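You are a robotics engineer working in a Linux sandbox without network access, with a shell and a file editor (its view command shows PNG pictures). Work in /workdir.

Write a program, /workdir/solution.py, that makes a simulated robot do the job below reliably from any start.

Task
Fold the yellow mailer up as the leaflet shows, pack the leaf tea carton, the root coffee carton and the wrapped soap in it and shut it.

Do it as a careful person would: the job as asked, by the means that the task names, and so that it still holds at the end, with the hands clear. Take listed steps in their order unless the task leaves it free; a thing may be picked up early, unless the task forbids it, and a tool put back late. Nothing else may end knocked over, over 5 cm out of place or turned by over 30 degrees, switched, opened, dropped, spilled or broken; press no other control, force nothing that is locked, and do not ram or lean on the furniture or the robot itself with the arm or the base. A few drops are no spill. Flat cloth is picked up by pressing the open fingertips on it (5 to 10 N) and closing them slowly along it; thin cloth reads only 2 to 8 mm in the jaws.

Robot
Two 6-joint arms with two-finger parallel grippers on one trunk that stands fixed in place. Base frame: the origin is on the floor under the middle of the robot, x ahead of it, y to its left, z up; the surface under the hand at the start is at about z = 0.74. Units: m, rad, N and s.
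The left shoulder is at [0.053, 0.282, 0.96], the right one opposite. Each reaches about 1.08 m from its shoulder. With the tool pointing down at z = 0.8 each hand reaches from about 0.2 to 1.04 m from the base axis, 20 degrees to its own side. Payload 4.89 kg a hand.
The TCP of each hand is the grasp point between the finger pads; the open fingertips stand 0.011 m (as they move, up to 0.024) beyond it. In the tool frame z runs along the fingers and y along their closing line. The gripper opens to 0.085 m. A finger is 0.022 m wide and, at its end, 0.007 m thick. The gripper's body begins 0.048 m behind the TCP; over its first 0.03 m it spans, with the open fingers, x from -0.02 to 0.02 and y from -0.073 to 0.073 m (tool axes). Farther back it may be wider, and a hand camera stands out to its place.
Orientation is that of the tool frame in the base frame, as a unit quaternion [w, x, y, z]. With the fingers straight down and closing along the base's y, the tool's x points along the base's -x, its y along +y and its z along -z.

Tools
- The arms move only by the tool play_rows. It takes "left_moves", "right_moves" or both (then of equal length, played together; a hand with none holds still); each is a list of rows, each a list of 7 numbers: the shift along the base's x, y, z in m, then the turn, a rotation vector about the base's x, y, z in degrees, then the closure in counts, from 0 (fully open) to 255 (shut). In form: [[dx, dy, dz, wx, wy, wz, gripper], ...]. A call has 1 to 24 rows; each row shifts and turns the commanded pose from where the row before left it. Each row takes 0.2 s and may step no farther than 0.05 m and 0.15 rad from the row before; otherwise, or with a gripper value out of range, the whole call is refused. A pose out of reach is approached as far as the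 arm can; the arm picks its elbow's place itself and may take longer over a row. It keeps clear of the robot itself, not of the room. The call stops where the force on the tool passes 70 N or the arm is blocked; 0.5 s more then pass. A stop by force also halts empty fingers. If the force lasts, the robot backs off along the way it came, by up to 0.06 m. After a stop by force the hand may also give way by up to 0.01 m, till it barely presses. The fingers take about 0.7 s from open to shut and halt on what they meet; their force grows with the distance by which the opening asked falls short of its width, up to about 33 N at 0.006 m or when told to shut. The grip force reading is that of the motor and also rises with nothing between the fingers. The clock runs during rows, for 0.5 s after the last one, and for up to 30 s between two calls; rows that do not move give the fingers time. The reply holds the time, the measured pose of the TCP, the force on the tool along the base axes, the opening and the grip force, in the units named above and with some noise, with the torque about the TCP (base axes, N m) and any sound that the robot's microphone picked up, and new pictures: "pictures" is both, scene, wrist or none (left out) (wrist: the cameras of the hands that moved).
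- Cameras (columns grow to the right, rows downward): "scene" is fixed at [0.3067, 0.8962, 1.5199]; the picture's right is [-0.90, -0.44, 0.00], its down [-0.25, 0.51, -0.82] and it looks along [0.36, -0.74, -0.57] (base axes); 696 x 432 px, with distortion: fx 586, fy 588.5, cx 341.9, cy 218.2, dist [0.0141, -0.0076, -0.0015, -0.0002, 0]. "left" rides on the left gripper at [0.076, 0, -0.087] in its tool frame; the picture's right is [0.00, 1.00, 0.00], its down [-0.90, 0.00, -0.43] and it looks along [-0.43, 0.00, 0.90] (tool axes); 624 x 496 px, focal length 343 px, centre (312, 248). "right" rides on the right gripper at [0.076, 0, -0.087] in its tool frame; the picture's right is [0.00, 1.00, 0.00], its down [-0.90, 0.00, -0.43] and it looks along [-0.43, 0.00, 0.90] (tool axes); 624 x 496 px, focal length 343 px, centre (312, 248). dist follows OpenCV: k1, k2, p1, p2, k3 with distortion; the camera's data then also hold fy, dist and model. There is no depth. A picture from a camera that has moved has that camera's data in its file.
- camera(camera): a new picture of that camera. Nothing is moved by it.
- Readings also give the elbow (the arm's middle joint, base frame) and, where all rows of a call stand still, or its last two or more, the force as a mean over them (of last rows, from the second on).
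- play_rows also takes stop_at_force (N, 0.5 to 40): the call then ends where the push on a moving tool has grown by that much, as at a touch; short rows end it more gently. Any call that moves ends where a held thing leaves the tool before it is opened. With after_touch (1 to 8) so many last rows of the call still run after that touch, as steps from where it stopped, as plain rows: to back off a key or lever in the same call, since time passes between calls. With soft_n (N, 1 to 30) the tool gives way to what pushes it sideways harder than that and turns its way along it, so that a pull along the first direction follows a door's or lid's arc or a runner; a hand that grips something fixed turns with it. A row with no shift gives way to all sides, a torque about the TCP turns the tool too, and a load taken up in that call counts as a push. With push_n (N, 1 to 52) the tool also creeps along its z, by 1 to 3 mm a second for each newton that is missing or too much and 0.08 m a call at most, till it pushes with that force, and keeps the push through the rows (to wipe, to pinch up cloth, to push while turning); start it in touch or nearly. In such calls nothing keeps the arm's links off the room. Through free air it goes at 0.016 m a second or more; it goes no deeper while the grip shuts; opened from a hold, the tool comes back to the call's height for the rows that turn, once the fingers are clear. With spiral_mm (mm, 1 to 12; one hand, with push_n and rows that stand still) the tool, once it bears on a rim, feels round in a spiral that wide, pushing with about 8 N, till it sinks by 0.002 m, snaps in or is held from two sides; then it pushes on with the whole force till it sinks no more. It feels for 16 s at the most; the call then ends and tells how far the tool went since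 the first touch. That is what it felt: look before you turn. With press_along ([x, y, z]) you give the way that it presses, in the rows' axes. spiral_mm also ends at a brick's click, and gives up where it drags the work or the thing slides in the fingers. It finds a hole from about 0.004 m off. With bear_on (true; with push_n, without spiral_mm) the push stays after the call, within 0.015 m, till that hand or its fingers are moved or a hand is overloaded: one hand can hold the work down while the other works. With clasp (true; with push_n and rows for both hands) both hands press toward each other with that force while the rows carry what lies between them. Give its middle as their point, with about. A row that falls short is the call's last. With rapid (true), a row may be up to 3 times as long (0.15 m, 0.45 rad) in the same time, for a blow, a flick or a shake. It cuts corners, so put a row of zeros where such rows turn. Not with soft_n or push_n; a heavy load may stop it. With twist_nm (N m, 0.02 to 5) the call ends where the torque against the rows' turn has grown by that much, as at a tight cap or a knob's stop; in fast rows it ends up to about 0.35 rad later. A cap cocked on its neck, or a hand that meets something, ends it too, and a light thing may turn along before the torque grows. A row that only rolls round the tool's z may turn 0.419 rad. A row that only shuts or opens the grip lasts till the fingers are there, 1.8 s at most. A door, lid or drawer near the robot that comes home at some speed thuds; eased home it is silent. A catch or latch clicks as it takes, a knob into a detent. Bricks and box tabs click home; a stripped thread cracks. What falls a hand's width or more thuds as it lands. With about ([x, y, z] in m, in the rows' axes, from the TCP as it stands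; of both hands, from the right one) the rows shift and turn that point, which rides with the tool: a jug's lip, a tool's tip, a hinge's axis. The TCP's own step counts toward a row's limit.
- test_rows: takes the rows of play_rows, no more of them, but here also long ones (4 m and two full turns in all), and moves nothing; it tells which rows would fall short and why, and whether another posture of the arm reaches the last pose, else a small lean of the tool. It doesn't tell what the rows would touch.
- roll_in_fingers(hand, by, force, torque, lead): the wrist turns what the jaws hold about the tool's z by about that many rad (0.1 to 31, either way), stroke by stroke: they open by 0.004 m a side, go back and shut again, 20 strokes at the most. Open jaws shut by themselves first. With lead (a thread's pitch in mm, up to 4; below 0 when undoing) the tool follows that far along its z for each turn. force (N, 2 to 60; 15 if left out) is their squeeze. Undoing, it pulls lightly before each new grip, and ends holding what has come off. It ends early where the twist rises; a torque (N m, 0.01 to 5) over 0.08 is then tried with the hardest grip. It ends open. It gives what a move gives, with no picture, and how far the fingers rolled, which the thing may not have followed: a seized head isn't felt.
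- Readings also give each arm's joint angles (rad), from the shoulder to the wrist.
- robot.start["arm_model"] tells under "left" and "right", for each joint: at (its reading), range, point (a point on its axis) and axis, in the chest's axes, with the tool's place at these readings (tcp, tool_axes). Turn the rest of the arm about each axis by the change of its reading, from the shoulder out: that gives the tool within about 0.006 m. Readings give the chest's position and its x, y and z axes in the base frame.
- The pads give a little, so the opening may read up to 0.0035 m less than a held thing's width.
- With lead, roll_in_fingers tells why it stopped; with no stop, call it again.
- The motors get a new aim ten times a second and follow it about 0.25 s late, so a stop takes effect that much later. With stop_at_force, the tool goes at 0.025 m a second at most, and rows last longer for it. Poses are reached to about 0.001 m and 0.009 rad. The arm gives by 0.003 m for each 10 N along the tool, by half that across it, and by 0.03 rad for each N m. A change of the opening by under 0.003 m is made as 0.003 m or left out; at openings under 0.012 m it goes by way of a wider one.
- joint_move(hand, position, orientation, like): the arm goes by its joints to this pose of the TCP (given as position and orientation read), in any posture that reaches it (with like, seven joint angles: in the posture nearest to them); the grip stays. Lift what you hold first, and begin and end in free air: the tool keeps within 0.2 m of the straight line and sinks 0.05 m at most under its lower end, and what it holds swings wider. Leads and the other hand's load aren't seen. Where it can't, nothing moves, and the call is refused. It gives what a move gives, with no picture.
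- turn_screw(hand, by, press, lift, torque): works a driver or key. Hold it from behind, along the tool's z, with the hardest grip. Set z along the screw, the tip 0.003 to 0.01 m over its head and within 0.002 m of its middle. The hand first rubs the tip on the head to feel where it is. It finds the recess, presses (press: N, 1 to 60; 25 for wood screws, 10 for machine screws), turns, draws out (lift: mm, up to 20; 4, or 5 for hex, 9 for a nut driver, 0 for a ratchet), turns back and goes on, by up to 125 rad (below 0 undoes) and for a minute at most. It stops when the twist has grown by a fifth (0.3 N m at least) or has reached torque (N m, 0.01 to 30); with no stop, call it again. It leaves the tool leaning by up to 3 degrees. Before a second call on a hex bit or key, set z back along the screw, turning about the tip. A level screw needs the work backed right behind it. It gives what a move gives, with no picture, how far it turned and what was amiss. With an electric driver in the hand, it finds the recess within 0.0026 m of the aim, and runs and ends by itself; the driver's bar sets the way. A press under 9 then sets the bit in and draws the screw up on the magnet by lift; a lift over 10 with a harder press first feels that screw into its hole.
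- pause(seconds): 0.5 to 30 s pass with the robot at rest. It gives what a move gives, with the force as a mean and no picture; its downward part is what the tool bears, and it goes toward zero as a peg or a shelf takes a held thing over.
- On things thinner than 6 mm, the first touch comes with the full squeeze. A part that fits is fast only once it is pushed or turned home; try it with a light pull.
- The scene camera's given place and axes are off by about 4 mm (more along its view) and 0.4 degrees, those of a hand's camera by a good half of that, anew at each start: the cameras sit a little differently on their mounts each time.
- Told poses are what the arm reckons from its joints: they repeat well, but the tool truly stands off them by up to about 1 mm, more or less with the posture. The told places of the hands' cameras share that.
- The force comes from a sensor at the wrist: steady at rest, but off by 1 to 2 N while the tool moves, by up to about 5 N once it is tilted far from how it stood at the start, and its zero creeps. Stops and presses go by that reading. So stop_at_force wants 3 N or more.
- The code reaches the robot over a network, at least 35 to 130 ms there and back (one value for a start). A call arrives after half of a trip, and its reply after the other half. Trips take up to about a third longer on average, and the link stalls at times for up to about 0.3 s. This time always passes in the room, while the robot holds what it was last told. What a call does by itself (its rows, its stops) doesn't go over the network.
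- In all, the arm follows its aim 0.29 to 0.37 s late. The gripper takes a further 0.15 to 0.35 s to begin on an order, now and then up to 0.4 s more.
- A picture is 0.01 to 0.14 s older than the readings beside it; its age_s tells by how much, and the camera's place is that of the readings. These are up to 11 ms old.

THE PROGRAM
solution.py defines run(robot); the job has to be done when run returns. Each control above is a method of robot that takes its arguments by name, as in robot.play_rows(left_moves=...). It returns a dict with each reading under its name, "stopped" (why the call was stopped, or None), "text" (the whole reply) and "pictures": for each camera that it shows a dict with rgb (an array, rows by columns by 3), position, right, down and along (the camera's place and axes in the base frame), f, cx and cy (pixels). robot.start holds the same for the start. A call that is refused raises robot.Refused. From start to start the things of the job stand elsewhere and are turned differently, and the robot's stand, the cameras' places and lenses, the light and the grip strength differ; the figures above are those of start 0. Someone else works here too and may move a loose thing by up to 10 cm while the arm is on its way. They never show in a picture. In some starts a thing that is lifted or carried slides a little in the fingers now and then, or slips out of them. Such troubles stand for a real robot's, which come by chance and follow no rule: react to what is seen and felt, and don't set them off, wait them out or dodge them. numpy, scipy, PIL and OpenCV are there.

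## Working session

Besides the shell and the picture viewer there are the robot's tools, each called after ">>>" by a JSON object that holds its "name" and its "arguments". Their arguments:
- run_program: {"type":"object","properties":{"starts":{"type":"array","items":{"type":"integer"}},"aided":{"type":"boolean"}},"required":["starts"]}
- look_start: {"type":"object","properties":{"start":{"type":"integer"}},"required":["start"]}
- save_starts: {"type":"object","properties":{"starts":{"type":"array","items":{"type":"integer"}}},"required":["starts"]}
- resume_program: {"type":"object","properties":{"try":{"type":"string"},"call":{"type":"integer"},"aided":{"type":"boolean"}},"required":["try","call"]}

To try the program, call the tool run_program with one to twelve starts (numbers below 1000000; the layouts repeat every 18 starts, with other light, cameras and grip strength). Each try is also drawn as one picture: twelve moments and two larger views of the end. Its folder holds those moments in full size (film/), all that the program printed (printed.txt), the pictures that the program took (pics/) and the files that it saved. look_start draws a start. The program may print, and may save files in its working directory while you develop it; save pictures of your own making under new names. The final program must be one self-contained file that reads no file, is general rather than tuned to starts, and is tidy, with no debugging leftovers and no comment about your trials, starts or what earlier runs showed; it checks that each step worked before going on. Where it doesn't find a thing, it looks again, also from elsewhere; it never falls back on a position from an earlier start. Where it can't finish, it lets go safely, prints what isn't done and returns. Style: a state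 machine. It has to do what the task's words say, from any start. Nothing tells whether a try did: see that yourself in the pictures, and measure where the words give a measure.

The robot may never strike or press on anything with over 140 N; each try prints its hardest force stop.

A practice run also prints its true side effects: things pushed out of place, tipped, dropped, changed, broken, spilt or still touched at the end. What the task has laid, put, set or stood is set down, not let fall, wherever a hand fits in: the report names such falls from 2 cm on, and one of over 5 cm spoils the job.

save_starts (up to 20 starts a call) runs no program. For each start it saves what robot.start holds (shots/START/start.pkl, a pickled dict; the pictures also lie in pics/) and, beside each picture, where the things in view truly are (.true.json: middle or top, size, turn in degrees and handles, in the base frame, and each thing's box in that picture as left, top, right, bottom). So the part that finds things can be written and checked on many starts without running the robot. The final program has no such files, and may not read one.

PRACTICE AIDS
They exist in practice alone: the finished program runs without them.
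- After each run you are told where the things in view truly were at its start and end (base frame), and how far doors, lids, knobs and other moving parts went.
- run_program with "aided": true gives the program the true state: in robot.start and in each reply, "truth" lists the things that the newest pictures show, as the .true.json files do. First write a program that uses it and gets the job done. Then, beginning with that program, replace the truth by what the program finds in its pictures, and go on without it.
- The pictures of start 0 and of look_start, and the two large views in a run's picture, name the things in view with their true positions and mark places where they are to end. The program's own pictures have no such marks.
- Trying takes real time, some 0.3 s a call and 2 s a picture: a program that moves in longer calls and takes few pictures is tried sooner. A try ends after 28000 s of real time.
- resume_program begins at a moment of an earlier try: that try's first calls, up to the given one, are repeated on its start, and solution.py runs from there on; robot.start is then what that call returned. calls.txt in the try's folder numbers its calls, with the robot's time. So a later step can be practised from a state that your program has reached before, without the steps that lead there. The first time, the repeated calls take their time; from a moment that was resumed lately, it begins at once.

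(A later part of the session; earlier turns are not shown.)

```bash
cd /workdir && wc -l src/*.py && cat src/a_model.py && cat build.sh && cat dev/extra.py | head -80
```

```text
  162 src/a_model.py
  250 src/b_vision.py
  165 src/c_hands.py
  149 src/d_strokes.py
  702 src/e_job.py
 1428 total
"""Fold the yellow mailer, pack tea, coffee and soap in it and shut it.

Lengths are in mm and angles in degrees. The table frame is the base frame raised to the table top.
The mailer's frame lies under the middle of its base, with x toward the lid and y to the left.
"""
import re
from contextlib import suppress
from enum import Enum
from functools import cached_property
from typing import NamedTuple

import cv2
import numpy as np
from scipy import ndimage
from scipy.spatial.transform import Rotation

TABLE_TOP = np.array([0.0, 0.0, 740.0])
HANDS = ("left", "right")
CAMERAS = ("scene", "left", "right")
SIDE = {"left": 1, "right": -1}
OTHER = {"left": "right", "right": "left"}


class StepFailed(Exception):
    """A step did not have the effect that it should have."""


# ---------------------------------------------------------------- geometry

def vec(*values):
    return np.array(values, float)


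def sin(angle):
    return np.sin(np.radians(angle))


def cos(angle):
    return np.cos(np.radians(angle))


def wrap(angle, period=360):
    return (angle + period / 2) % period - period / 2


def turn(x=0.0, y=0.0, z=0.0):
    """Rotation matrix of a rotation vector."""
    return cv2.Rodrigues(np.radians(vec(x, y, z)))[0]


def placed(points, place):
    """Points of a thing's own frame in the table frame; place is its (x, y, yaw)."""
    return points @ turn(z=place[2]).T + vec(place[0], place[1], 0)


def seen_from(points, place):
    """Points of the table frame in the frame of a thing at place."""
    return (points - vec(place[0], place[1], 0)) @ turn(z=place[2])


def apart(a, b):
    """The distance in plan between two points or places."""
    return np.linalg.norm((a - b)[..., :2], axis=-1)


def outline(corners, spacing=5.0):
    """Evenly spaced points round a polygon."""
    corners = np.array(corners, float)
    return np.vstack([np.linspace(a, b, int(np.linalg.norm(b - a) / spacing) + 1, endpoint=False)
                      for a, b in zip(corners, np.roll(corners, -1, axis=0))])


# ---------------------------------------------------------------- the things

CARD = 3.0          # thickness of the card
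HALF_DEPTH = 54.0   # base middle to the creases of the front and back wall
HALF_WIDTH = 98.3   # base middle to the creases of the side walls
HEIGHT = 62.5       # table to the lid's crease, once the back wall stands
LID = 104.0         # lid's crease to the flap's crease
LID_HALF = 87.3     # lid's middle to the wings' creases


class Panel(NamedTuple):
    parent: str
    crease: np.ndarray   # a point on the crease, on the flat blank
    axis: np.ndarray     # positive angles about it fold the panel up
    points: np.ndarray   # outline on the flat blank


def cut_blank():
    """The panels of the blank, parents first."""
    panels = {}

    def add(name, parent, crease, corners):
        points = outline([(x, y, CARD / 2) for x, y in corners])
        panels[name] = Panel(parent, vec(*crease, CARD / 2), np.sign(vec(crease[1], -crease[0], 0)), points)

    def both_halves(corners):
        return corners + [(x, -y) for x, y in reversed(corners)]

    add("base", "", (0, 0), both_halves([(-54, 98.3), (54, 98.3)]))
    add("front wall", "base", (-54, 0), both_halves([(-54, 95), (-115, 95), (-115, 11), (-106, 6)]))
    add("back wall", "base", (54, 0), both_halves([(54, 95), (115, 95)]))
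    add("lid", "back wall", (115, 0), both_halves([(115, 87.3), (219, 87.3)]))
    add("flap", "lid", (219, 0), both_halves([(219, 82.5), (255, 82.5), (266.5, 78), (272, 71), (274.5, 62)]))
    for hand, s in SIDE.items():
        def sided(corners, end=1):
            return [(end * x, s * y) for x, y in corners]

        ear = [(57, 95), (57, 145), (97, 145), (111, 120), (112, 95)]
        add(f"{hand} front ear", "front wall", (0, s * 95), sided(ear, -1))
        add(f"{hand} back ear", "back wall", (0, s * 95), sided(ear))
        add(f"{hand} wing", "lid", (0, s * 87.3),
            sided([(117, 87.3), (122, 104), (133, 118), (148, 131), (162, 139), (195, 139), (213, 87.3)]))
        add(f"{hand} outer wall", "base", (0, s * 98.3), sided([(-55, 98.3), (-55, 159.7), (55, 159.7), (55, 98.3)]))
        add(f"{hand} wall top", f"{hand} outer wall", (0, s * 159.7),
            sided([(-51, 159.7), (-51, 165.8), (51, 165.8), (51, 159.7)]))
        add(f"{hand} inner wall", f"{hand} wall top", (0, s * 165.8),
            sided([(-50.5, 165.8), (-48.5, 226), (48.5, 226), (50.5, 165.8)]))
    return panels


PANELS = cut_blank()


def side_folds(hand, outer, roll):
    """The crease angles of a side wall that is raised by outer, with its inner wall rolled over by roll."""
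    return {f"{hand} outer wall": outer, f"{hand} wall top": roll / 2, f"{hand} inner wall": roll / 2}


def mailer_faces(place, folds):
    """Outlines of all panels in the table frame; folds maps panel names to crease angles."""
    frames = {"": (turn(z=place[2]), vec(place[0], place[1], 0))}
    faces = []
    for name, panel in PANELS.items():
        axes, origin = frames[panel.parent]
        fold = turn(*panel.axis * folds.get(name, 0))
        axes, origin = frames[name] = axes @ fold, origin + axes @ (panel.crease - fold @ panel.crease)
        faces.append(panel.points @ axes.T + origin)
    return faces


class Good(NamedTuple):
    name: str
    colour: str
    length: float
    width: float
    height: float
    slot: int   # its place in the mailer: 1 left, -1 right, 0 in the middle

    def faces(self, place, floor):
        """Outlines of its top and its sides."""
        top = vec(*[(x * self.length / 2, y * self.width / 2, floor + self.height)
                    for x, y in ((1, 1), (1, -1), (-1, -1), (-1, 1))])
        drop = vec(0, 0, self.height)
        sides = [[a, b, b - drop, a - drop] for a, b in zip(top, np.roll(top, 1, 0))]
        return [placed(outline(corners, 3), place) for corners in [top, *sides]]


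GOODS = (Good("leaf tea carton", "green", 75, 42, 20, 1),
         Good("root coffee carton", "brown", 75, 42, 20, -1),
         Good("wrapped soap", "cream", 62, 40, 18, 0))
#!/bin/bash
# build.sh final | build.sh STOP_ON_FAIL(0/1) [STOP_AFTER]
cd /workdir
if [ "$1" = final ]; then cat src/*.py > solution.py; else (cat src/*.py dev/debug.py; echo "STOP_ON_FAIL=$1; STOP_AFTER='$2'"; cat dev/extra.py 2>/dev/null) > solution.py; fi
python3 -m py_compile solution.py
MOST_SETBACKS=20
_sd=Job._set_down
def sd(j,place):
    good,grasp=j.load; L=DROPS.get(good.name.split()[1])
    if L and j._inside(place):
        x,u,z,yaw=L.pop(0); H=j.hands; h=grasp.hand; s=SIDE[h]; p=H.pose(h).at_height(z+10)
        q=p._replace(tip=vec(x,s*u,z+10),axes=turn(z=yaw)@p.axes); H.move(h,p,q,step=25); H.carrying=False; H.move(h,*[q.opened(q.width+8)]*4,q); H.carrying=True
        H.robot.log('INJECT',good.name,x,u,z,yaw); j._carry(q)
    return _sd(j,place)
Job._set_down=sd
DROPS=dict(tea=[(-5,104,80,0),(-5,88,80,0)],coffee=[(-5,113,80,0),(-5,77,80,0)],soap=[(-5,96,80,0),(-5,40,80,0)])
```

```bash
cd /workdir && cat src/c_hands.py
```

```text
# ---------------------------------------------------------------- moving

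DOWN = np.diag([-1.0, 1.0, -1.0])
PAD_HALF = 11.0     # half the width of a finger
FINGER = 13.0       # thickness of a finger
PAD_END = 4.7       # ... at its very end


def leaning(forward):
    """Fingers down, jaws across the mailer, the hand leaning back toward the robot."""
    return turn(y=-forward) @ DOWN


def splayed(s, outward, forward):
    """Like leaning, with the hand also leaning out to side s."""
    return turn(y=-forward) @ turn(x=-s * outward) @ DOWN


def sideways(s, dip):
    """Fingers pointing in from side s and dipping below level, jaws along the mailer's x."""
    return turn(x=-s * (90 - dip)) @ turn(z=90 * s) @ DOWN


def tip_reach(width):
    """How far the fingertips stand beyond the TCP at this opening."""
    return 10.8 + 0.945 * (np.sqrt(57 ** 2 - (width / 2 - 5.2) ** 2) - 43.1)


class Pose(NamedTuple):
    tip: np.ndarray     # midway between the ends of the fingers
    axes: np.ndarray
    width: float

    @property
    def tcp(self):
        return self.tip - self.axes[:, 2] * tip_reach(self.width)

    def shifted(self, x=0.0, y=0.0, z=0.0):
        return self._replace(tip=self.tip + vec(x, y, z))

    def opened(self, width):
        return self._replace(width=width)

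    def placed(self, place):
        return Pose(placed(self.tip, place), turn(z=place[2]) @ self.axes, self.width)

    def seen_from(self, place):
        return Pose(seen_from(self.tip, place), turn(z=-place[2]) @ self.axes, self.width)

    def at_height(self, z):
        return self.shifted(z=z - self.tip[2])

    def strikes(self, points):
        """Whether any of the points is in the hand or between its fingers."""
        x, y, z = ((points - self.tip) @ self.axes).T
        half_x = np.interp(-z, [35, 70, 100, 110], [13, 21, 21, 57])
        half_y = np.interp(-z, [38, 44, 90], [self.width / 2 + 14, self.width / 2 + 29, 74])
        return np.any((z < 1) & (np.abs(x) < half_x) & (np.abs(y) < half_y))

    def turn_to(self, goal):
        return Rotation.from_matrix(goal.axes @ self.axes.T).as_rotvec(degrees=True)

    def toward(self, goal, part):
        return Pose(self.tip + part * (goal.tip - self.tip), turn(*part * self.turn_to(goal)) @ self.axes,
                    self.width + part * (goal.width - self.width))

    def row_to(self, goal):
        closure = int(np.clip(round(255 * (1 - goal.width / 85.3)), 0, 255))
        return ((goal.tcp - self.tcp) / 1000).tolist() + self.turn_to(goal).tolist() + [closure]


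class Hands:
    """Moves the fingertips along paths of poses. Paths are given in the frame of the place `frame`."""

    ROWS_A_CALL = 24

    def __init__(self, robot):
        self.robot = robot
        self.reply = robot.start
        self.frame = vec(0, 0, 0)
        self.aim = {hand: self._measured(hand, self.width(hand)) for hand in HANDS}
        self.clicks = 0
        self.carrying = False

    def width(self, hand):
        return 1000 * self.reply[f"{hand}_width"]

    def grip(self, hand):
        return self.reply[f"{hand}_gripper_force"]

    def force(self, hand):
        return np.array(self.reply[f"{hand}_force"]) @ turn(z=self.frame[2])

    def pose(self, hand):
        """Where the hand was last sent."""
        return self.aim[hand].seen_from(self.frame)

    def tip(self, hand):
        """Where the fingertips are."""
        return self._measured(hand, self.width(hand)).seen_from(self.frame).tip

    def pause(self, seconds):
        self._note(self.robot.pause(seconds=seconds))

    def reaches(self, hand, *path):
        poses = [self.aim[hand]] + [pose.placed(self.frame) for pose in path]
        rows = [a.row_to(b) for a, b in zip(poses, poses[1:])]
        return "fall short" not in self.robot.test_rows(**{f"{hand}_moves": rows})["text"]

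    def move(self, hand, *path, **options):
        return self.move_both({hand: path}, **options)

    def move_both(self, paths, step=45.0, swing=8.0, touch=None):
        """Follow the paths, at most step mm and swing degrees a row.

        With touch, the move ends where the push on the tool grows by that many N; tells whether it did.
        """
        legs = max(len(path) for path in paths.values())
        goals = [{**self.aim, **{hand: path[min(leg, len(path) - 1)].placed(self.frame)
                                 for hand, path in paths.items()}} for leg in range(legs)]
        moving, options = list(paths), {"stop_at_force": touch} if touch else {}
        todo = self._divide(goals, step, swing)
        while todo:
            batch = todo[:self.ROWS_A_CALL]
            rows = {f"{hand}_moves": [a[hand].row_to(b[hand]) for a, b in zip([self.aim] + batch, batch)]
                    for hand in moving}
            self._note(self.robot.play_rows(**rows, **options))
            stopped, text = self.reply["stopped"], self.reply["text"]
            if not stopped and "out of reach" not in text:
                self.aim, todo = batch[-1], todo[len(batch):]
                continue
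            row = re.search(r"stopped in row (\d+)", text)
            todo = todo[(int(row[1]) if row else len(batch)) - 1:]
            self.aim = {hand: self._measured(hand, todo[0][hand].width) for hand in HANDS}
            if "left the tool" in text and not self.carrying:
                moving, todo = HANDS, self._divide(todo, step, swing)
            elif touch and stopped and "blocked" not in text:
                return True
            else:
                raise StepFailed(f"the arm could not finish its move ({stopped or 'out of reach'})")
        return False

    def _divide(self, goals, step, swing):
        """The aims of both hands after each row on the way through the goals."""
        aims = []
        for here, there in zip([self.aim] + goals, goals):
            count = 1
            for hand in HANDS:
                a, b = here[hand], there[hand]
                way, angle = np.linalg.norm(b.tip - a.tip), np.linalg.norm(a.turn_to(b))
                tcp_way = way + 0.45 * angle + 0.4 * abs(b.width - a.width)
                count = max(count, int(np.ceil(max(way / step, angle / swing, tcp_way / 48) - 1e-6)))
            aims += [{hand: here[hand].toward(there[hand], (i + 1) / count) for hand in HANDS} for i in range(count)]
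        return aims

    def _measured(self, hand, width):
        axes = Rotation.from_quat(np.roll(self.reply[f"{hand}_orientation"], -1)).as_matrix()
        tcp = 1000 * np.array(self.reply[f"{hand}_position"]) - TABLE_TOP
        return Pose(tcp + axes[:, 2] * tip_reach(width), axes, width)

    def _note(self, reply):
        self.reply = reply
        self.clicks += sum(line.count("click") for line in reply["text"].splitlines() if line.startswith("heard"))
```

```bash
cd /workdir && sed -n 1,420p src/e_job.py
```

```text
# ---------------------------------------------------------------- the job

class State(Enum):
    SURVEY = "finding the mailer, the goods and the table's edge"
    MAKE_ROOM = "making room for the blank"
    BACK_WALL = "raising the back wall"
    FRONT_WALL = "raising the front wall"
    EARS = "folding the ears in"
    SIDE_WALLS = "rolling the side walls in"
    PACK = "packing the goods"
    WINGS = "folding the lid's wings"
    FLAP = "folding the tuck flap"
    SHUT = "shutting the lid"
    DONE = "done"


class Grasp(NamedTuple):
    hand: str
    pose: Pose      # in the frame of the good, as wide as the good is
    packable: bool  # whether the hand fits into the mailer with the good held so

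    @property
    def heading(self):
        """The way that the fingers point, against the good's length."""
        return np.degrees(np.arctan2(self.pose.axes[1, 2], self.pose.axes[0, 2]))


TIPPING_DEPTH = 62      # table's edge to the base's middle when the front wall overhangs
OVERHANG_DEPTH = 24     # ... when the side panels overhang
SAFE_DEPTH = 75         # ... when the mailer stands wholly on the table
OVER_GOODS = 32         # a good carried this high clears the others
OVER_WALLS = 80         # ... and the mailer's walls
DROP_X, DROP_U = 5, 30  # where a carton is set down in the mailer, with room for the fingers
SLOT_U = 57             # ... and where it is pushed to
MOST_HANDLINGS = 10     # of one good
MOST_SETBACKS = 6       # in one state
SURVEY_POSES = ((-15, 185, 270, -90), (20, 170, 110, -90), (-20, 230, 330, 0))   # x, u, z, spin
ENDS = {"front": -1, "back": 1}


class Job:
    """One method for each state. It returns when its step is seen to be done, and raises StepFailed if not.

    Flat card can't be picked off the table, so the blank is slid over the table's edge, where a finger gets under
    it. Creases spring back, so each one is overfolded and held. One hand holds the mailer while the other works.
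    """

    def __init__(self, robot):
        self.hands, self.eyes, self.refused = Hands(robot), Eyes(robot), robot.Refused
        self.folds = {}         # crease angles, by panel
        self.locked = {"base"}  # the panels that can't fold any more
        self.goods = {}         # last seen places of the goods
        self.views = []         # the views in which the mailer was last found
        self.edge = None        # frame on the table's front edge, x toward the table
        self.near = self.far = None     # the hand on the mailer's side of the robot, and the other one
        self.missed = {}        # where the last try at gripping a good failed
        self.load = None        # the good in a hand, and the grasp on it
        self.clicks_before = {}     # the clicks that had been heard before each side wall was begun
        self.finished = set()   # the parts of steps that need not be done again

    @property
    def place(self):
        return self.hands.frame

    def _unturned(self, pose):
        """A pose that goes with the mailer's position but not with its yaw."""
        return pose.seen_from(vec(0, 0, self.place[2]))

    # ---- finding the mailer

    def _fit_mailer(self, views, guess, folds):
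        """Fit the mailer to the views from a guess, and adopt the result if it holds up."""
        loose = [name for name in ("back wall", "front wall") if name in folds]
        fit = fit_mailer(views, guess, folds, loose)
        place, folds = fit.values[:3], {**folds, **dict(zip(loose, fit.values[3:]))}
        if fit.share < 0.25 or explained(views, mailer_faces(place, folds)) < 0.88:
            return False
        self.hands.frame, self.folds, self.views = place, folds, views
        return True

    def _track(self):
        """Correct the mailer's place, with the hands where they are."""
        if not self._fit_mailer(self.eyes.look(), self.place, self.folds):
            raise StepFailed("the mailer is not where it was")

    def _refind(self, views):
        """Find the mailer in the views, though it may have moved and its creases may stand otherwise than thought."""
        def guesses():
            yield search_mailer(views, self.folds, self.place, 160, 60), self.folds
            folds = measure_folds(views, self.place, self.folds, self.locked)
            for _ in range(2):
                place = search_mailer(views, folds, self.place, 160, 60)
                folds = measure_folds(views, place, folds, self.locked)
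                yield place, folds

        return any(self._fit_mailer(views, *guess) for guess in guesses())

    def _observe(self):
        """Take both hands to their lookouts and find the mailer, from higher up if need be."""
        for rise in (0, 0, 120, 0):
            before = self.place
            self.hands.move_both({hand: [self._unturned(lookout(s).shifted(z=rise))] for hand, s in SIDE.items()})
            views = self.eyes.look()
            settled = self._fit_mailer(views, before, self.folds) and np.linalg.norm(self.place - before) < 8
            if (settled or self._refind(views)) and not rise and np.linalg.norm(self.place - before) < 20:
                return
        raise StepFailed("the mailer is not to be found")

    def _angle(self, panel):
        self.folds[panel] = measure_fold(self.views, self.place, self.folds, panel)
        return self.folds[panel]

    def _confirm(self, expected, tolerance):
        """Look whether the creases stand at the expected angles."""
        self.folds.update(expected)
        self._observe()
        wrong = [f"the {panel} stands at {self.folds[panel]:.0f} degrees"
                 for panel, angle in expected.items() if abs(self._angle(panel) - angle) > tolerance]
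        if wrong:
            raise StepFailed(" and ".join(wrong))

    # ---- holding and sliding the mailer

    def _press(self, poses, force):
        """Bear down with about force N a hand on what the fingertips touch at these poses."""
        hands = self.hands
        hands.move_both({hand: [pose.shifted(z=25)] for hand, pose in poses.items()})
        hands.move_both({hand: [pose.shifted(z=12)] for hand, pose in poses.items()}, step=10)
        unloaded = {hand: hands.force(hand)[2] for hand in poses}
        hands.move_both({hand: [pose.shifted(z=-force / 4)] for hand, pose in poses.items()}, step=6)
        for _ in range(4):
            missing = {hand: force - (hands.force(hand)[2] - unloaded[hand]) for hand in poses}
            if max(missing.values()) < 0.2 * force:
                return
            hands.move_both({hand: [hands.pose(hand).shifted(z=-np.clip(missing[hand] / 3, 0, 4))] for hand in poses})
        raise StepFailed("the fingers find nothing to bear on")

    def _check_hold(self, hand, pose):
        self._track()
        if np.linalg.norm(self.hands.tip(hand) - pose.tip) > 9:
            raise StepFailed(f"the {hand} hand holds the mailer in the wrong place")

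    def _hold_down(self, hand, pose, force):
        above = pose.shifted(x=-20, z=110)
        self.hands.move(hand, stand_by(SIDE[hand], pose.axes, pose.width), above)
        self._track()
        self._press({hand: pose}, force)
        self._check_hold(hand, pose)

    def _pin_base(self, hand):
        """Hold the base with the shut fingers, which leaves room for the other hand."""
        self._hold_down(hand, pinning(SIDE[hand]), 25)

    def _lift_off(self, *holders):
        poses = {hand: self.hands.pose(hand) for hand in holders}
        self.hands.move_both({hand: [pose.shifted(z=15), pose.shifted(z=30), pose.shifted(x=-20, z=120),
                                     stand_by(SIDE[hand], pose.axes, pose.width)] for hand, pose in poses.items()})

    def _hold_side(self, hand, u):
        s = SIDE[hand]
        self.hands.move(hand, on_side_wall(s, u).shifted(y=s * 60, z=35))
        self._track()
        self._press({hand: on_side_wall(s, u)}, 24)
        self._check_hold(hand, on_side_wall(s, u))

    def _release_side(self, hand):
        pose = self.hands.pose(hand)
        self.hands.move(hand, pose.shifted(z=25), pose.shifted(y=SIDE[hand] * 80, z=45), step=20)

    def _at_depth(self, depth):
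        """The place square to the table's edge and that far in from it, straight across from the present one."""
        across = seen_from(vec(*self.place[:2], 0), self.edge)[1]
        return vec(*placed(vec(depth, across, 0), self.edge)[:2], self.edge[2])

    def _slide(self, depth, slack, skew):
        """Slide the mailer under the fingertips to that depth, within slack mm, and square within skew degrees."""
        def arrived(slack=slack, skew=skew):
            off = self._at_depth(depth) - self.place
            return np.linalg.norm(off[:2]) < slack and (abs(wrap(off[2])) < skew or len(grips) < 2)

        hands = self.hands
        grips = {hand: on_base(5, s * 185, leaning(15), 0) for hand, s in SIDE.items()
                 if self.folds.get(f"{hand} outer wall", 0) < 15}
        if len(grips) < 2:
            hand = self.far if self.near in grips else self.near
            grips[hand] = pinning(SIDE[hand])
        for _ in range(3):
            if arrived():
                return
            hands.move_both({hand: [stand_by(SIDE[hand], grip.axes, 0), grip.shifted(x=-20, z=110)]
                             for hand, grip in grips.items()})
            self._track()
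            self._press(grips, 11)
            for _ in range(4):
                goal = self._at_depth(depth)
                goal[2] = self.place[2] + np.clip(wrap(goal[2] - self.place[2]), -40, 40)
                way = np.linspace(self.place, goal, 2 + int(abs(goal[2] - self.place[2]) / 3))[1:]
                hands.move_both({hand: [hands.pose(hand).placed(place).seen_from(self.place) for place in way]
                                 for hand in grips}, step=10)
                hands.frame = goal
                self._track()
                if arrived(2, 0.7) or abs(wrap(self.place[2] - self.edge[2])) > 10:
                    break
            self._lift_off(*grips)
            self._observe()
        if not arrived():
            raise StepFailed("the mailer does not slide to its place")

    # ---- handling the goods

    def _feel_edge(self, hand):
        """A point of the table's front edge beside the blank, found by a light touch."""
        hands = self.hands
        for ahead in (-215, -265, -315):
            start = Pose(vec(ahead, SIDE[hand] * 265, -8), DOWN, 0)
            hands.move(hand, start.shifted(z=120), start.shifted(z=30))
            if hands.move(hand, start, step=6, touch=4):
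                hands.move(hand, start.shifted(z=40))
                continue
            touched = hands.move(hand, start.shifted(x=200), step=9, touch=4)
            point = placed(hands.tip(hand) + vec(PAD_HALF, 0, 0), hands.frame)
            hands.move(hand, hands.pose(hand).shifted(x=-25), hands.pose(hand).shifted(x=-25, z=150))
            if touched:
                return point
        raise StepFailed("the table's edge is not to be felt")

    def _in_mailer_frame(self, place):
        x, y, _ = seen_from(vec(*place[:2], 0), self.place)
        return vec(x, y, wrap(place[2] - self.place[2], 180))

    def _inside(self, place):
        x, y, _ = self._in_mailer_frame(place)
        return abs(x) < HALF_DEPTH and abs(y) < HALF_WIDTH

    def _hand_for(self, place):
        if self._inside(place):
            return self.near
        return "left" if self._in_mailer_frame(place)[1] > 0 else "right"

    def _floor(self, place):
        return CARD if self._inside(place) else 0.0

    def _carry_height(self, place):
        return OVER_WALLS if self._inside(place) else OVER_GOODS

    def _on_good(self, pose, place, floor):
        """A pose given in the frame of a good at place and at that height, in the mailer's frame."""
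        return pose.shifted(z=floor).placed(place).seen_from(self.place)

    def _make_way(self, hand):
        """Take a hand that is over the mailer back to its own side."""
        if SIDE[hand] * self.hands.pose(hand).tip[1] < 150:
            self.hands.move(hand, self._unturned(overhead(SIDE[hand] * 260)))

    def _find_good(self, good):
        """Look for a good where it was last seen, then in and all round the mailer; returns its place."""
        last = self.goods.get(good)
        first = "left" if last is None else self._hand_for(last)
        looks = [(hand, overhead(SIDE[hand] * u, x)) for x, u in ((0, 260), (-80, 400)) for hand in (first, OTHER[first])]
        looks.insert(0 if last is not None and self._inside(last) else 2, (first, overhead(0, -15, 140)))
        views, place = [], None
        for hand, pose in looks:
            self._make_way(OTHER[hand])
            self.hands.move(hand, self._unturned(pose))
            views += self.eyes.look(hand)
            place = find_good(views[-1:], good, self.place, 500)
            if place is not None:
                break
        if place is None and last is not None:
            place = find_good(views, good, last, 70, least_score=POOR_MATCH)
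        if place is None:
            raise StepFailed(f"the {good.name} is not to be found")
        self.goods[good] = place
        return place

    def _obstacles(self, good):
        """Points all over the mailer and the other goods, as far as they stand above the table."""
        faces = mailer_faces(self.place, self.folds) + [
            face for other, place in self.goods.items() if other != good for face in other.faces(place, self._floor(place))]
        points = np.vstack([face.mean(0) + part * (face - face.mean(0)) for face in faces for part in (1, 0.6, 0.2)])
        return points[points[:, 2] > 2 * CARD]

    def _choose_grasp(self, good, place):
        """A grasp in reach and with room for the fingers, one to pack with if that can be; else None."""
        hand, obstacles = self._hand_for(place), seen_from(self._obstacles(good), self.place)
        for quarter, lean in ((0, 20), (90, 28), (0, 38), (90, 38)):
            width = good.length if quarter else good.width
            for heading in sorted(wrap(place[2] + quarter + vec(0, 180)), key=lambda h: abs(h + 15 * SIDE[hand])):
                spin = turn(z=heading - place[2])
                pose = Pose(spin @ vec(2, 0, 10), spin @ leaning(lean), width)
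                there = self._on_good(pose, place, self._floor(place)).opened(min(width + 18, 85))
                if (abs(heading) < 130 and not there.strikes(obstacles)
                        and self.hands.reaches(hand, there.shifted(x=8, z=90), there.shifted(x=8))):
                    return Grasp(hand, pose, lean == 20)
        return None

    def _grip(self, good, grasp):
        """Take a close look at a good, grip it gently and lift it; tells whether that worked."""
        hands, hand, place = self.hands, grasp.hand, self.goods[good]
        floor, wide = self._floor(place), grasp.pose.opened(min(grasp.pose.width + 18, 85))
        self._make_way(OTHER[hand])
        above = self._on_good(wide, place, 90)
        if abs(above.tip[1]) < 220 and above.tip[0] < 150:      # turn the hand above the lid, not beside it
            hands.move(hand, hands.pose(hand).at_height(230), above.at_height(230))
        hands.move(hand, above, self._on_good(wide, place, 45))
        closer = find_good(self.eyes.look(hand), good, place, 20, floor, POOR_MATCH)
        if closer is not None and apart(closer, place) < 15 and abs(wrap(closer[2] - place[2], 180)) < 10:
            place = self.goods[good] = vec(*closer[:2], place[2] + wrap(closer[2] - place[2], 180))
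            if not hands.move(hand, self._on_good(wide, place, floor), step=6, touch=5):
                hands.move(hand, *[hands.pose(hand).opened(grasp.pose.width - 2.7)] * 2)
                if self._holds(grasp):
                    self.load, hands.carrying = (good, grasp), True
                    self._carry(self._on_good(grasp.pose, place, self._carry_height(place)))
                    return True
                hands.move(hand, *[hands.pose(hand).opened(wide.width)] * 3)
        hands.move(hand, self._on_good(wide, place, 130))
        return False

    def _pick(self, good):
        """One try at picking up a good where it was just found; tells whether it is now held.

        A good that lies awkwardly, so that there is no grasp or the last one failed right here, is drawn clear instead.
        """
        place, missed = self.goods[good], self.missed.pop(good, None)
        grasp = self._choose_grasp(good, place)
        if grasp is None or missed is not None and apart(place, missed) < 15:
            self._draw_clear(good)
        elif not self._grip(good, grasp):
            self.missed[good] = place
        return self.load is not None

    def _draw_clear(self, good):
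        """Draw a good to more open ground under a fingertip, which also lays one flat that leans or stands."""
        hands, place = self.hands, self.goods[good]
        hand, obstacles = self._hand_for(place), self._obstacles(good)

        def openness(spot):
            to_edge = seen_from(spot, self.edge)[0]
            return min(apart(obstacles, spot).min(), to_edge, 90) - 0.3 * max(0, spot[0] - 800)

        spots = [vec(*place[:2], 0) + turn(z=way) @ vec(far, 0, 0) for way in range(0, 360, 15) for far in (20, 35, 50)]
        goal = max((spot for spot in spots if self._inside(spot) == self._inside(place)), key=openness)
        start, end = (Pose(seen_from(vec(*spot[:2], 12), self.place), leaning(15), 0) for spot in (place, goal))
        start = start.toward(end, 5 / apart(place, goal))
        self._make_way(OTHER[hand])
        hands.move(hand, *[start.at_height(150)] * 3, start.at_height(80))
        if hands.move(hand, start, step=2.5, touch=4) and hands.tip(hand)[2] < HEIGHT - 4:
            hands.move(hand, end.at_height(hands.pose(hand).tip[2] - 2), step=5)
        hands.move(hand, hands.pose(hand).at_height(140))

    def _holds(self, grasp):
        return self.hands.grip(grasp.hand) > 1.2 and abs(self.hands.width(grasp.hand) - grasp.pose.width) < 4

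    def _carry(self, *path, **options):
        """Move the held good along a path and feel whether it is still there."""
        (good, grasp), hands = self.load, self.hands
        width = hands.pose(grasp.hand).width
        try:
            return hands.move(grasp.hand, *[pose.opened(width) for pose in path], **{"step": 25, **options})
        finally:
            if not self._holds(grasp):
                self.load, hands.carrying = None, False
                self.goods[good] = vec(*placed(hands.tip(grasp.hand), self.place)[:2], 0)
                raise StepFailed(f"the {good.name} slipped out of the fingers")

    def _carry_beside(self):
        """Bring the held good round the lid to the side of the mailer."""
        s, lifted = SIDE[self.load[1].hand], self.hands.pose(self.load[1].hand)
        self._carry(lifted.shifted(y=s * max(0, 240 - s * lifted.tip[1])),
                    Pose(vec(-10, s * 240, lifted.tip[2]), leaning(np.degrees(np.arccos(-lifted.axes[2, 2]))), 0))

    def _set_down(self, place):
        """Carry the held good to place, lower it till it rests there, and let go."""
        (good, grasp), hands = self.load, self.hands
        hand, here = grasp.hand, hands.pose(grasp.hand)
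        over, there = (self._on_good(grasp.pose, place, z) for z in (self._carry_height(place), self._floor(place)))
        level = max(here.tip[2], over.tip[2])
        self._carry(here.at_height(level), over.at_height(level).shifted(x=-12), over.shifted(z=-8))
        if self._carry(there, step=8, touch=5) and hands.tip(hand)[2] > there.tip[2] + 25:
            self._carry(over)
            raise StepFailed(f"something is in the way of the {good.name}")
        self.load, hands.carrying, self.goods[good] = None, False, place
        there = hands.pose(hand).opened(grasp.pose.width + 5)
        hands.move(hand, there, there, there, there.shifted(z=25), there.shifted(x=-10, z=90))

    def _in_the_way(self, spot, clearance):
        """Whether the blank comes that close to a spot when it is slid out over the table's edge."""
        tipping, overhang = self._at_depth(TIPPING_DEPTH), self._at_depth(OVERHANG_DEPTH)
        way = np.vstack([np.linspace(self.place, tipping, 8), np.linspace(tipping, overhang, 3)])
        return min(apart(np.vstack(mailer_faces(place, {})), spot).min() for place in way) < clearance

    def _put_by(self):
        """Set the held good down lengthways, at the nearest spot in easy reach that is clear of everything."""
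        good, grasp = self.load
        s = SIDE[grasp.hand]
        spots = placed(grid(np.arange(0, 221, 10), s * np.arange(220, 331, 10), 0), self._at_depth(TIPPING_DEPTH))
        others = [place for other, place in self.goods.items() if other != good]
        for spot in sorted(spots.reshape(-1, 3), key=lambda spot: apart(spot, self.goods[good])):
            if spot[0] < 860 and all(apart(spot, other) > 100 for other in others) and not self._in_the_way(spot, 55):
                yaw = min((0, 180), key=lambda yaw: abs(wrap(yaw + grasp.heading - 10 * s)))
                return self._set_down(vec(*spot[:2], yaw))
        raise StepFailed(f"there is no room for the {good.name}")

    def _put_in(self):
        """Set the held good down in the mailer."""
        good, grasp = self.load
        self._track()
        self._carry(self.hands.pose(grasp.hand).shifted(y=-SIDE[grasp.hand] * 60))
        self._set_down(vec(*placed(vec(DROP_X, DROP_U * good.slot, 0), self.place)[:2], self.place[2] - grasp.heading))

    def _push_aside(self, good):
        """Push a carton that lies in the mailer toward its side wall with the flat of a finger, which squares it."""
        hands, hand = self.hands, self._hand_for(self.goods[good])
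        x, y, yaw = self._in_mailer_frame(self.goods[good])
        touching = good.width / 2 + FINGER
        beside = Pose(vec(x + 2, y - good.slot * (touching + 8 + abs(yaw) / 3), 12), leaning(15), 0)
        pushed = Pose(vec(DROP_X + 2, good.slot * (SLOT_U - touching), 12), leaning(15), 0)
        self._make_way(OTHER[hand])
```

```bash
cd /workdir && sed -n 420,702p src/e_job.py
```

```text
        self._make_way(OTHER[hand])
        hands.move(hand, *[beside.shifted(x=-8, z=60)] * 3, beside.shifted(z=20))
        hands.move(hand, beside, pushed, step=6)
        hands.move(hand, pushed.shifted(y=-5 * good.slot), beside.shifted(x=-10, z=80))

    def _stowed(self, good):
        """Whether a good lies in its part of the mailer, clear of where the flap and the wings come in."""
        place = self._in_mailer_frame(self.goods[good])
        x, y, _ = good.faces(place, 0)[0].T
        return -46 < x.min() and x.max() < 58 and np.abs(y).max() < 85 and good.slot * place[1] >= 52 * abs(good.slot)

    def _pack_good(self, good):
        for _ in range(MOST_HANDLINGS):
            x, y, yaw = self._in_mailer_frame(self._find_good(good))
            if self._stowed(good):
                return
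            if abs(x - DROP_X) < 12 and 10 < good.slot * y < SLOT_U - 3 and abs(yaw) < 20:
                self._push_aside(good)
            elif self._pick(good):
                self._carry_beside()
                self._put_in() if self.load[1].packable else self._put_by()
        raise StepFailed(f"the {good.name} does not get to its place")

    def _clear_good(self, good):
        """See to it that a good is out of the blank's way, and lies so that it can be packed later."""
        for _ in range(MOST_HANDLINGS):
            grasp = self._choose_grasp(good, self.goods[good])
            if grasp and grasp.packable and not any(
                    self._in_the_way(point, 8) for point in good.faces(self.goods[good], 0)[0][::3]):
                return
            if self._pick(good):
                self._put_by()
            self._find_good(good)
        raise StepFailed(f"the {good.name} does not get out of the way")

    def _once(self, step, part):
        if (step.__name__, part) not in self.finished:
            step(part)
            self.finished.add((step.__name__, part))

    # ---- the states

    def survey(self):
        hands, views = self.hands, self.eyes.look()
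        for y in (0, 250, -250, None):
            if self._fit_mailer(views, search_mailer(views, {}, vec(750, 0, 0), 440, 180), {}):
                break
            if y is None:
                raise StepFailed("the blank is not to be found")
            hands.move_both({hand: [Pose(vec(680, y + s * 200, 350), DOWN, 85)] for hand, s in SIDE.items()})
            views = self.eyes.look()
        rough = self.place
        hands.frame = vec(*rough[:2], 0)
        views = []
        for x, u, z, spin in SURVEY_POSES:
            hands.move_both({hand: [Pose(vec(x, s * u, z), turn(z=s * spin) @ DOWN, 85)] for hand, s in SIDE.items()})
            views += self.eyes.look(*(HANDS if spin else CAMERAS))
        place = self.eyes.learn(views, rough)
        left, right = (self._feel_edge(hand) for hand in HANDS)
        self.edge = vec(*right[:2], np.degrees(np.arctan2(right[0] - left[0], left[1] - right[1])))
        hands.frame = place
        self.near = "left" if place[1] > 0 else "right"
        self.far = OTHER[self.near]
        return State.MAKE_ROOM

    def make_room(self):
        for good in GOODS:
            self._find_good(good)
        for good in GOODS:
            self._clear_good(good)
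        self._observe()
        return State.BACK_WALL

    def back_wall(self):
        hands, near, far, s = self.hands, self.near, self.far, SIDE[self.near]
        self._slide(TIPPING_DEPTH, 2.5, 1.2)
        rod, tipper = Pose(vec(170, s * 78, 32), sideways(s, 25), 0), on_base(-100, 0, leaning(68), 85)
        hands.move_both({near: [rod.shifted(x=-40, y=s * 115, z=80), rod.shifted(y=s * 85, z=20)],
                         far: [stand_by(-s, leaning(40), 85), tipper.shifted(x=-10, z=110), tipper.shifted(z=40)]})
        self._track()
        hands.move_both({near: [rod.shifted(y=s * 82)], far: [tipper.shifted(z=7)]})
        hands.move(far, tipper.shifted(z=-16), step=4)
        hands.move(near, rod, step=20)
        hands.move(far, tipper.shifted(z=27), step=6)
        self._press({far: tipper.shifted(x=80)}, 28)

        def wall(angle, radius, u=65, dip=70):
            return behind_wall(1, angle, radius, s * u, sideways(s, dip))

        hands.move(near, *[behind_lid(s, angle) for angle in range(22, 128, 7)])
        hands.move(near, wall(135, 122, 78, 45), wall(135, 115, 70), wall(132, 60), wall(132, 48), step=10)
        hands.move(near, *[wall(angle, 48) for angle in range(138, 163, 6)])
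        hands.pause(4)
        hands.move(near, wall(150, 48), wall(140, 48), wall(132, 48), wall(132, 115, 70), wall(132, 122, 104, 45),
                   behind_lid(s, 126, 104), step=15)
        hands.move(near, *[behind_lid(s, angle, 104) for angle in range(120, 69, -10)],
                   behind_lid(s, 70, 194))
        hands.move(far, tipper.shifted(x=80, z=9), tipper.shifted(x=65, z=22), tipper.shifted(z=30),
                   tipper.shifted(x=-10, z=110), stand_by(-s, leaning(40), 85))
        self._confirm({"back wall": 89}, 14)
        return State.FRONT_WALL

    def front_wall(self):
        hands, near, far, s = self.hands, self.near, self.far, SIDE[self.far]
        self._slide(TIPPING_DEPTH, 6, 3)
        self._hold_down(near, on_base(19, -s * 35, leaning(12), 85), 28)

        def wall(angle):
            return behind_wall(-1, angle, 50, s * 55, leaning(60))

        below = Pose(vec(-100, s * 55, -30), leaning(60), 0)
        hands.move(far, stand_by(s, leaning(40), 0), below.shifted(x=-35, y=s * 40, z=130), below.shifted(x=-35, z=50),
                   below.shifted(x=-35), below, *[wall(angle) for angle in range(0, 163, 9)])
        hands.pause(4)
        hands.move(far, *[wall(angle) for angle in range(150, 69, -10)], below.shifted(x=-30, y=s * 25, z=90),
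                   below.shifted(x=-20, y=s * 120, z=150), stand_by(s, leaning(40), 0))
        self._lift_off(near)
        self._confirm({"front wall": 87}, 15)
        return State.EARS

    def ears(self):
        for hand in (self.far, self.near):
            self._once(self._fold_ears, hand)
        return State.SIDE_WALLS

    def _fold_ears(self, hand):
        hands, s = self.hands, SIDE[hand]
        self._slide(OVERHANG_DEPTH, 6, 4)
        self._pin_base(OTHER[hand])
        hands.move(hand, stand_by(s, splayed(s, 52, 8), 0), Pose(vec(-110, s * 190, 70), splayed(s, 52, 8), 0))
        for end in ENDS.values():
            way_in, way_out = ear_strokes(s, end)
            hands.move(hand, *way_in[:2])
            hands.move(hand, *way_in[2:], step=10)
            hands.pause(3)
            hands.move(hand, *way_out, *upright_stroke(s, end), step=22)
        hands.move(hand, lookout(s))
        self._lift_off(OTHER[hand])
        self._confirm({f"{hand} {end} ear": 88 for end in ENDS}, 25)

    def side_walls(self):
        for hand in (self.near, self.far):
            self._once(self._side_wall, hand)
        return State.PACK

    def _side_wall(self, hand):
        hands, s = self.hands, SIDE[hand]
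        clicks = self.clicks_before.setdefault(hand, hands.clicks)
        if self.folds.get(f"{hand} wall top", 0) + self.folds.get(f"{hand} inner wall", 0) < 50:
            self._slide(OVERHANG_DEPTH, 3.5, 1.2)
            raising, rolling = raise_side_stroke(s), roll_side_stroke(s, 10)
        else:
            raising, rolling = regain_side_stroke(s), roll_side_stroke(s, 120)
        self._pin_base(OTHER[hand])
        hands.move(hand, stand_by(s, leaning(40), 0), *raising, step=30)
        hands.move(hand, *rolling)
        self.folds.update(side_folds(hand, 90, 180))
        pinch = Pose(vec(ROLL_X, s * 95.2, 9), leaning(8), 0)
        self._pinch_wall(hand, pinch)
        hands.move(hand, *[pinch.opened(25)] * 3, pinch.shifted(x=-8, z=71).opened(25),
                   *[pinch.shifted(x=-8, z=69)] * 3)
        for height in (49, 46, 43, 40):
            if hands.clicks < clicks + 2:
                hands.move(hand, pinch.shifted(x=-8, y=-s * 1.2, z=height), step=4)
        hands.move(hand, pinch.shifted(x=-15, z=100), stand_by(s, leaning(8), 0))
        self._lift_off(OTHER[hand])
        self._confirm({f"{hand} outer wall": 90}, 8)
        if hands.clicks == clicks:
            raise StepFailed(f"the tabs of the {hand} wall did not click home")
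        square = {**side_folds(hand, 90, 180), **{f"{hand} {end} ear": 90 for end in ENDS}}
        self.folds.update(square)
        self.locked.update(square)

    def _pinch_wall(self, hand, pinch):
        """Squeeze the inner wall against the outer one. Lifting and rocking ease its tabs across the base."""
        hands, s = self.hands, SIDE[hand]
        eased = pinch.shifted(z=7)
        for _ in range(3):
            hands.move(hand, *[pinch.shifted(y=-s * 7.2).opened(26)] * 2, *[pinch] * 3, eased, step=2)
            if hands.width(hand) > 4 * CARD:
                hands.move(hand, eased._replace(axes=splayed(s, 8, 8)), eased, swing=2)
            if hands.width(hand) < 4 * CARD:
                return
        raise StepFailed(f"the {hand} inner wall is wedged")

    def pack(self):
        self._slide(SAFE_DEPTH, 6, 15)
        for good in GOODS:
            self._pack_good(good)
        if not all(self._find_good(good) is not None and self._stowed(good) for good in GOODS):
            raise StepFailed("a good has shifted in the mailer")
        for hand in HANDS:
            self._make_way(hand)
        self._observe()
        return State.WINGS

    def wings(self):
        for hand in (self.far, self.near):
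            self._once(self._fold_wing, hand)
        return State.FLAP

    def _fold_wing(self, hand):
        hands, s = self.hands, SIDE[hand]
        self._hold_down(OTHER[hand], on_front_wall(), 28)
        hands.move(hand, on_wing(s, 0).shifted(x=12, y=s * 55), on_wing(s, 0).shifted(x=12))
        hands.move(hand, *[on_wing(s, angle) for angle in (*range(0, 111, 10), *range(115, 161, 5), 160, 160)], step=10)
        hands.pause(3)
        hands.move(hand, *[on_wing(s, angle) for angle in range(155, 79, -5)], on_wing(s, 80).shifted(y=s * 80), step=20)
        self._lift_off(OTHER[hand])
        self._confirm({f"{hand} wing": 92}, 22)

    def flap(self):
        hands, hand, s = self.hands, self.near, SIDE[self.near]
        self._hold_side(self.far, 90)
        start = max(0, self.folds.get("flap", 0))
        above = on_flap(s, start, 85, 45)
        hands.move(hand, above.shifted(x=-50, y=s * 170), above, on_flap(s, start, 25, 45))
        hands.move(hand, *[on_flap(s, start, 25, width) for width in (30, 15, 0, 0, 0)])
        if hands.width(hand) < 1.5:
            raise StepFailed("the flap is not between the fingers")
        hands.move(hand, *[on_flap(s, angle, 25, 0) for angle in range(5, 86, 5) if angle > start or angle == 85])
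        hands.pause(2)
        hands.move(hand, *[on_flap(s, angle, 25, 0) for angle in range(80, 49, -5)],
                   *[on_flap(s, 50, 25, width) for width in (15, 30, 30, 30)], on_flap(s, 50, 85, 30),
                   on_flap(s, 50, 85, 30).shifted(y=s * 190))
        self._release_side(self.far)
        self._confirm({"flap": 46}, 20)
        return State.SHUT

    def shut(self):
        hands, hand, s = self.hands, self.near, SIDE[self.near]
        self._hold_side(self.far, 96)
        closing = [astride_flap(s, rise) for rise in np.linspace(np.clip(90 - self.folds.get("lid", 0), 24, 90), 24, 23)]
        above = closing[0].shifted(z=35)
        hands.move(hand, above.shifted(x=-50, y=s * 190), above)
        hands.move(hand, *closing, step=10)
        hands.move(hand, on_lid(s, 22, 28, 50), on_lid(s, 18, 15), *[on_lid(s, rise) for rise in (10, 7, 4, 2, 0)],
                   on_lid(s, 0).shifted(z=-4))
        hands.pause(4)
        hands.move(hand, on_lid(s, 0).shifted(z=30), on_lid(s, 0).shifted(y=s * 100, z=110))
        self._release_side(self.far)
        self.folds["flap"] = 90
        self._confirm({"lid": 90}, 5)
        return State.DONE

    # ---- after a failure

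    def let_go(self):
        """Put back what a hand holds and take both hands off the work, as far as that can be done."""
        hands = self.hands
        if self.load:
            with suppress(StepFailed, self.refused):
                self._carry_beside()
                self._set_down(self.goods[self.load[0]])
        self.load, hands.carrying = None, False
        for hand in sorted(HANDS, key=lambda hand: hands.force(hand)[2]):
            with suppress(StepFailed, self.refused):
                pose = hands.pose(hand)
                eased = pose.shifted(z=12).opened(max(pose.width, 20))
                clear = eased.shifted(*-60 * pose.axes[:, 2])
                high = clear.at_height(max(150, clear.tip[2]))
                hands.move(hand, *[pose.opened(eased.width)] * 2, eased, clear, high,
                           high.shifted(y=SIDE[hand] * max(0, 220 - SIDE[hand] * high.tip[1])), step=20)

    def take_stock(self):
        """Find the mailer and measure its creases anew."""
        self._observe()
        self.folds = measure_folds(self.views, self.place, self.folds, self.locked)


def run(robot):
    job, state, setbacks = Job(robot), State.SURVEY, 0
    while state is not State.DONE and setbacks < MOST_SETBACKS:
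        try:
            if setbacks and state is not State.SURVEY:
                job.take_stock()
            state, setbacks = getattr(job, state.name.lower())(), 0
        except (StepFailed, robot.Refused) as trouble:
            print(f"Setback while {state.value}: {trouble}.")
            setbacks += 1
            job.let_go()
    undone = [step.value for step in list(State)[list(State).index(state):-1]]
    print(f"Not done: {'; '.join(undone)}." if undone else "The mailer is folded, packed and shut.")
```

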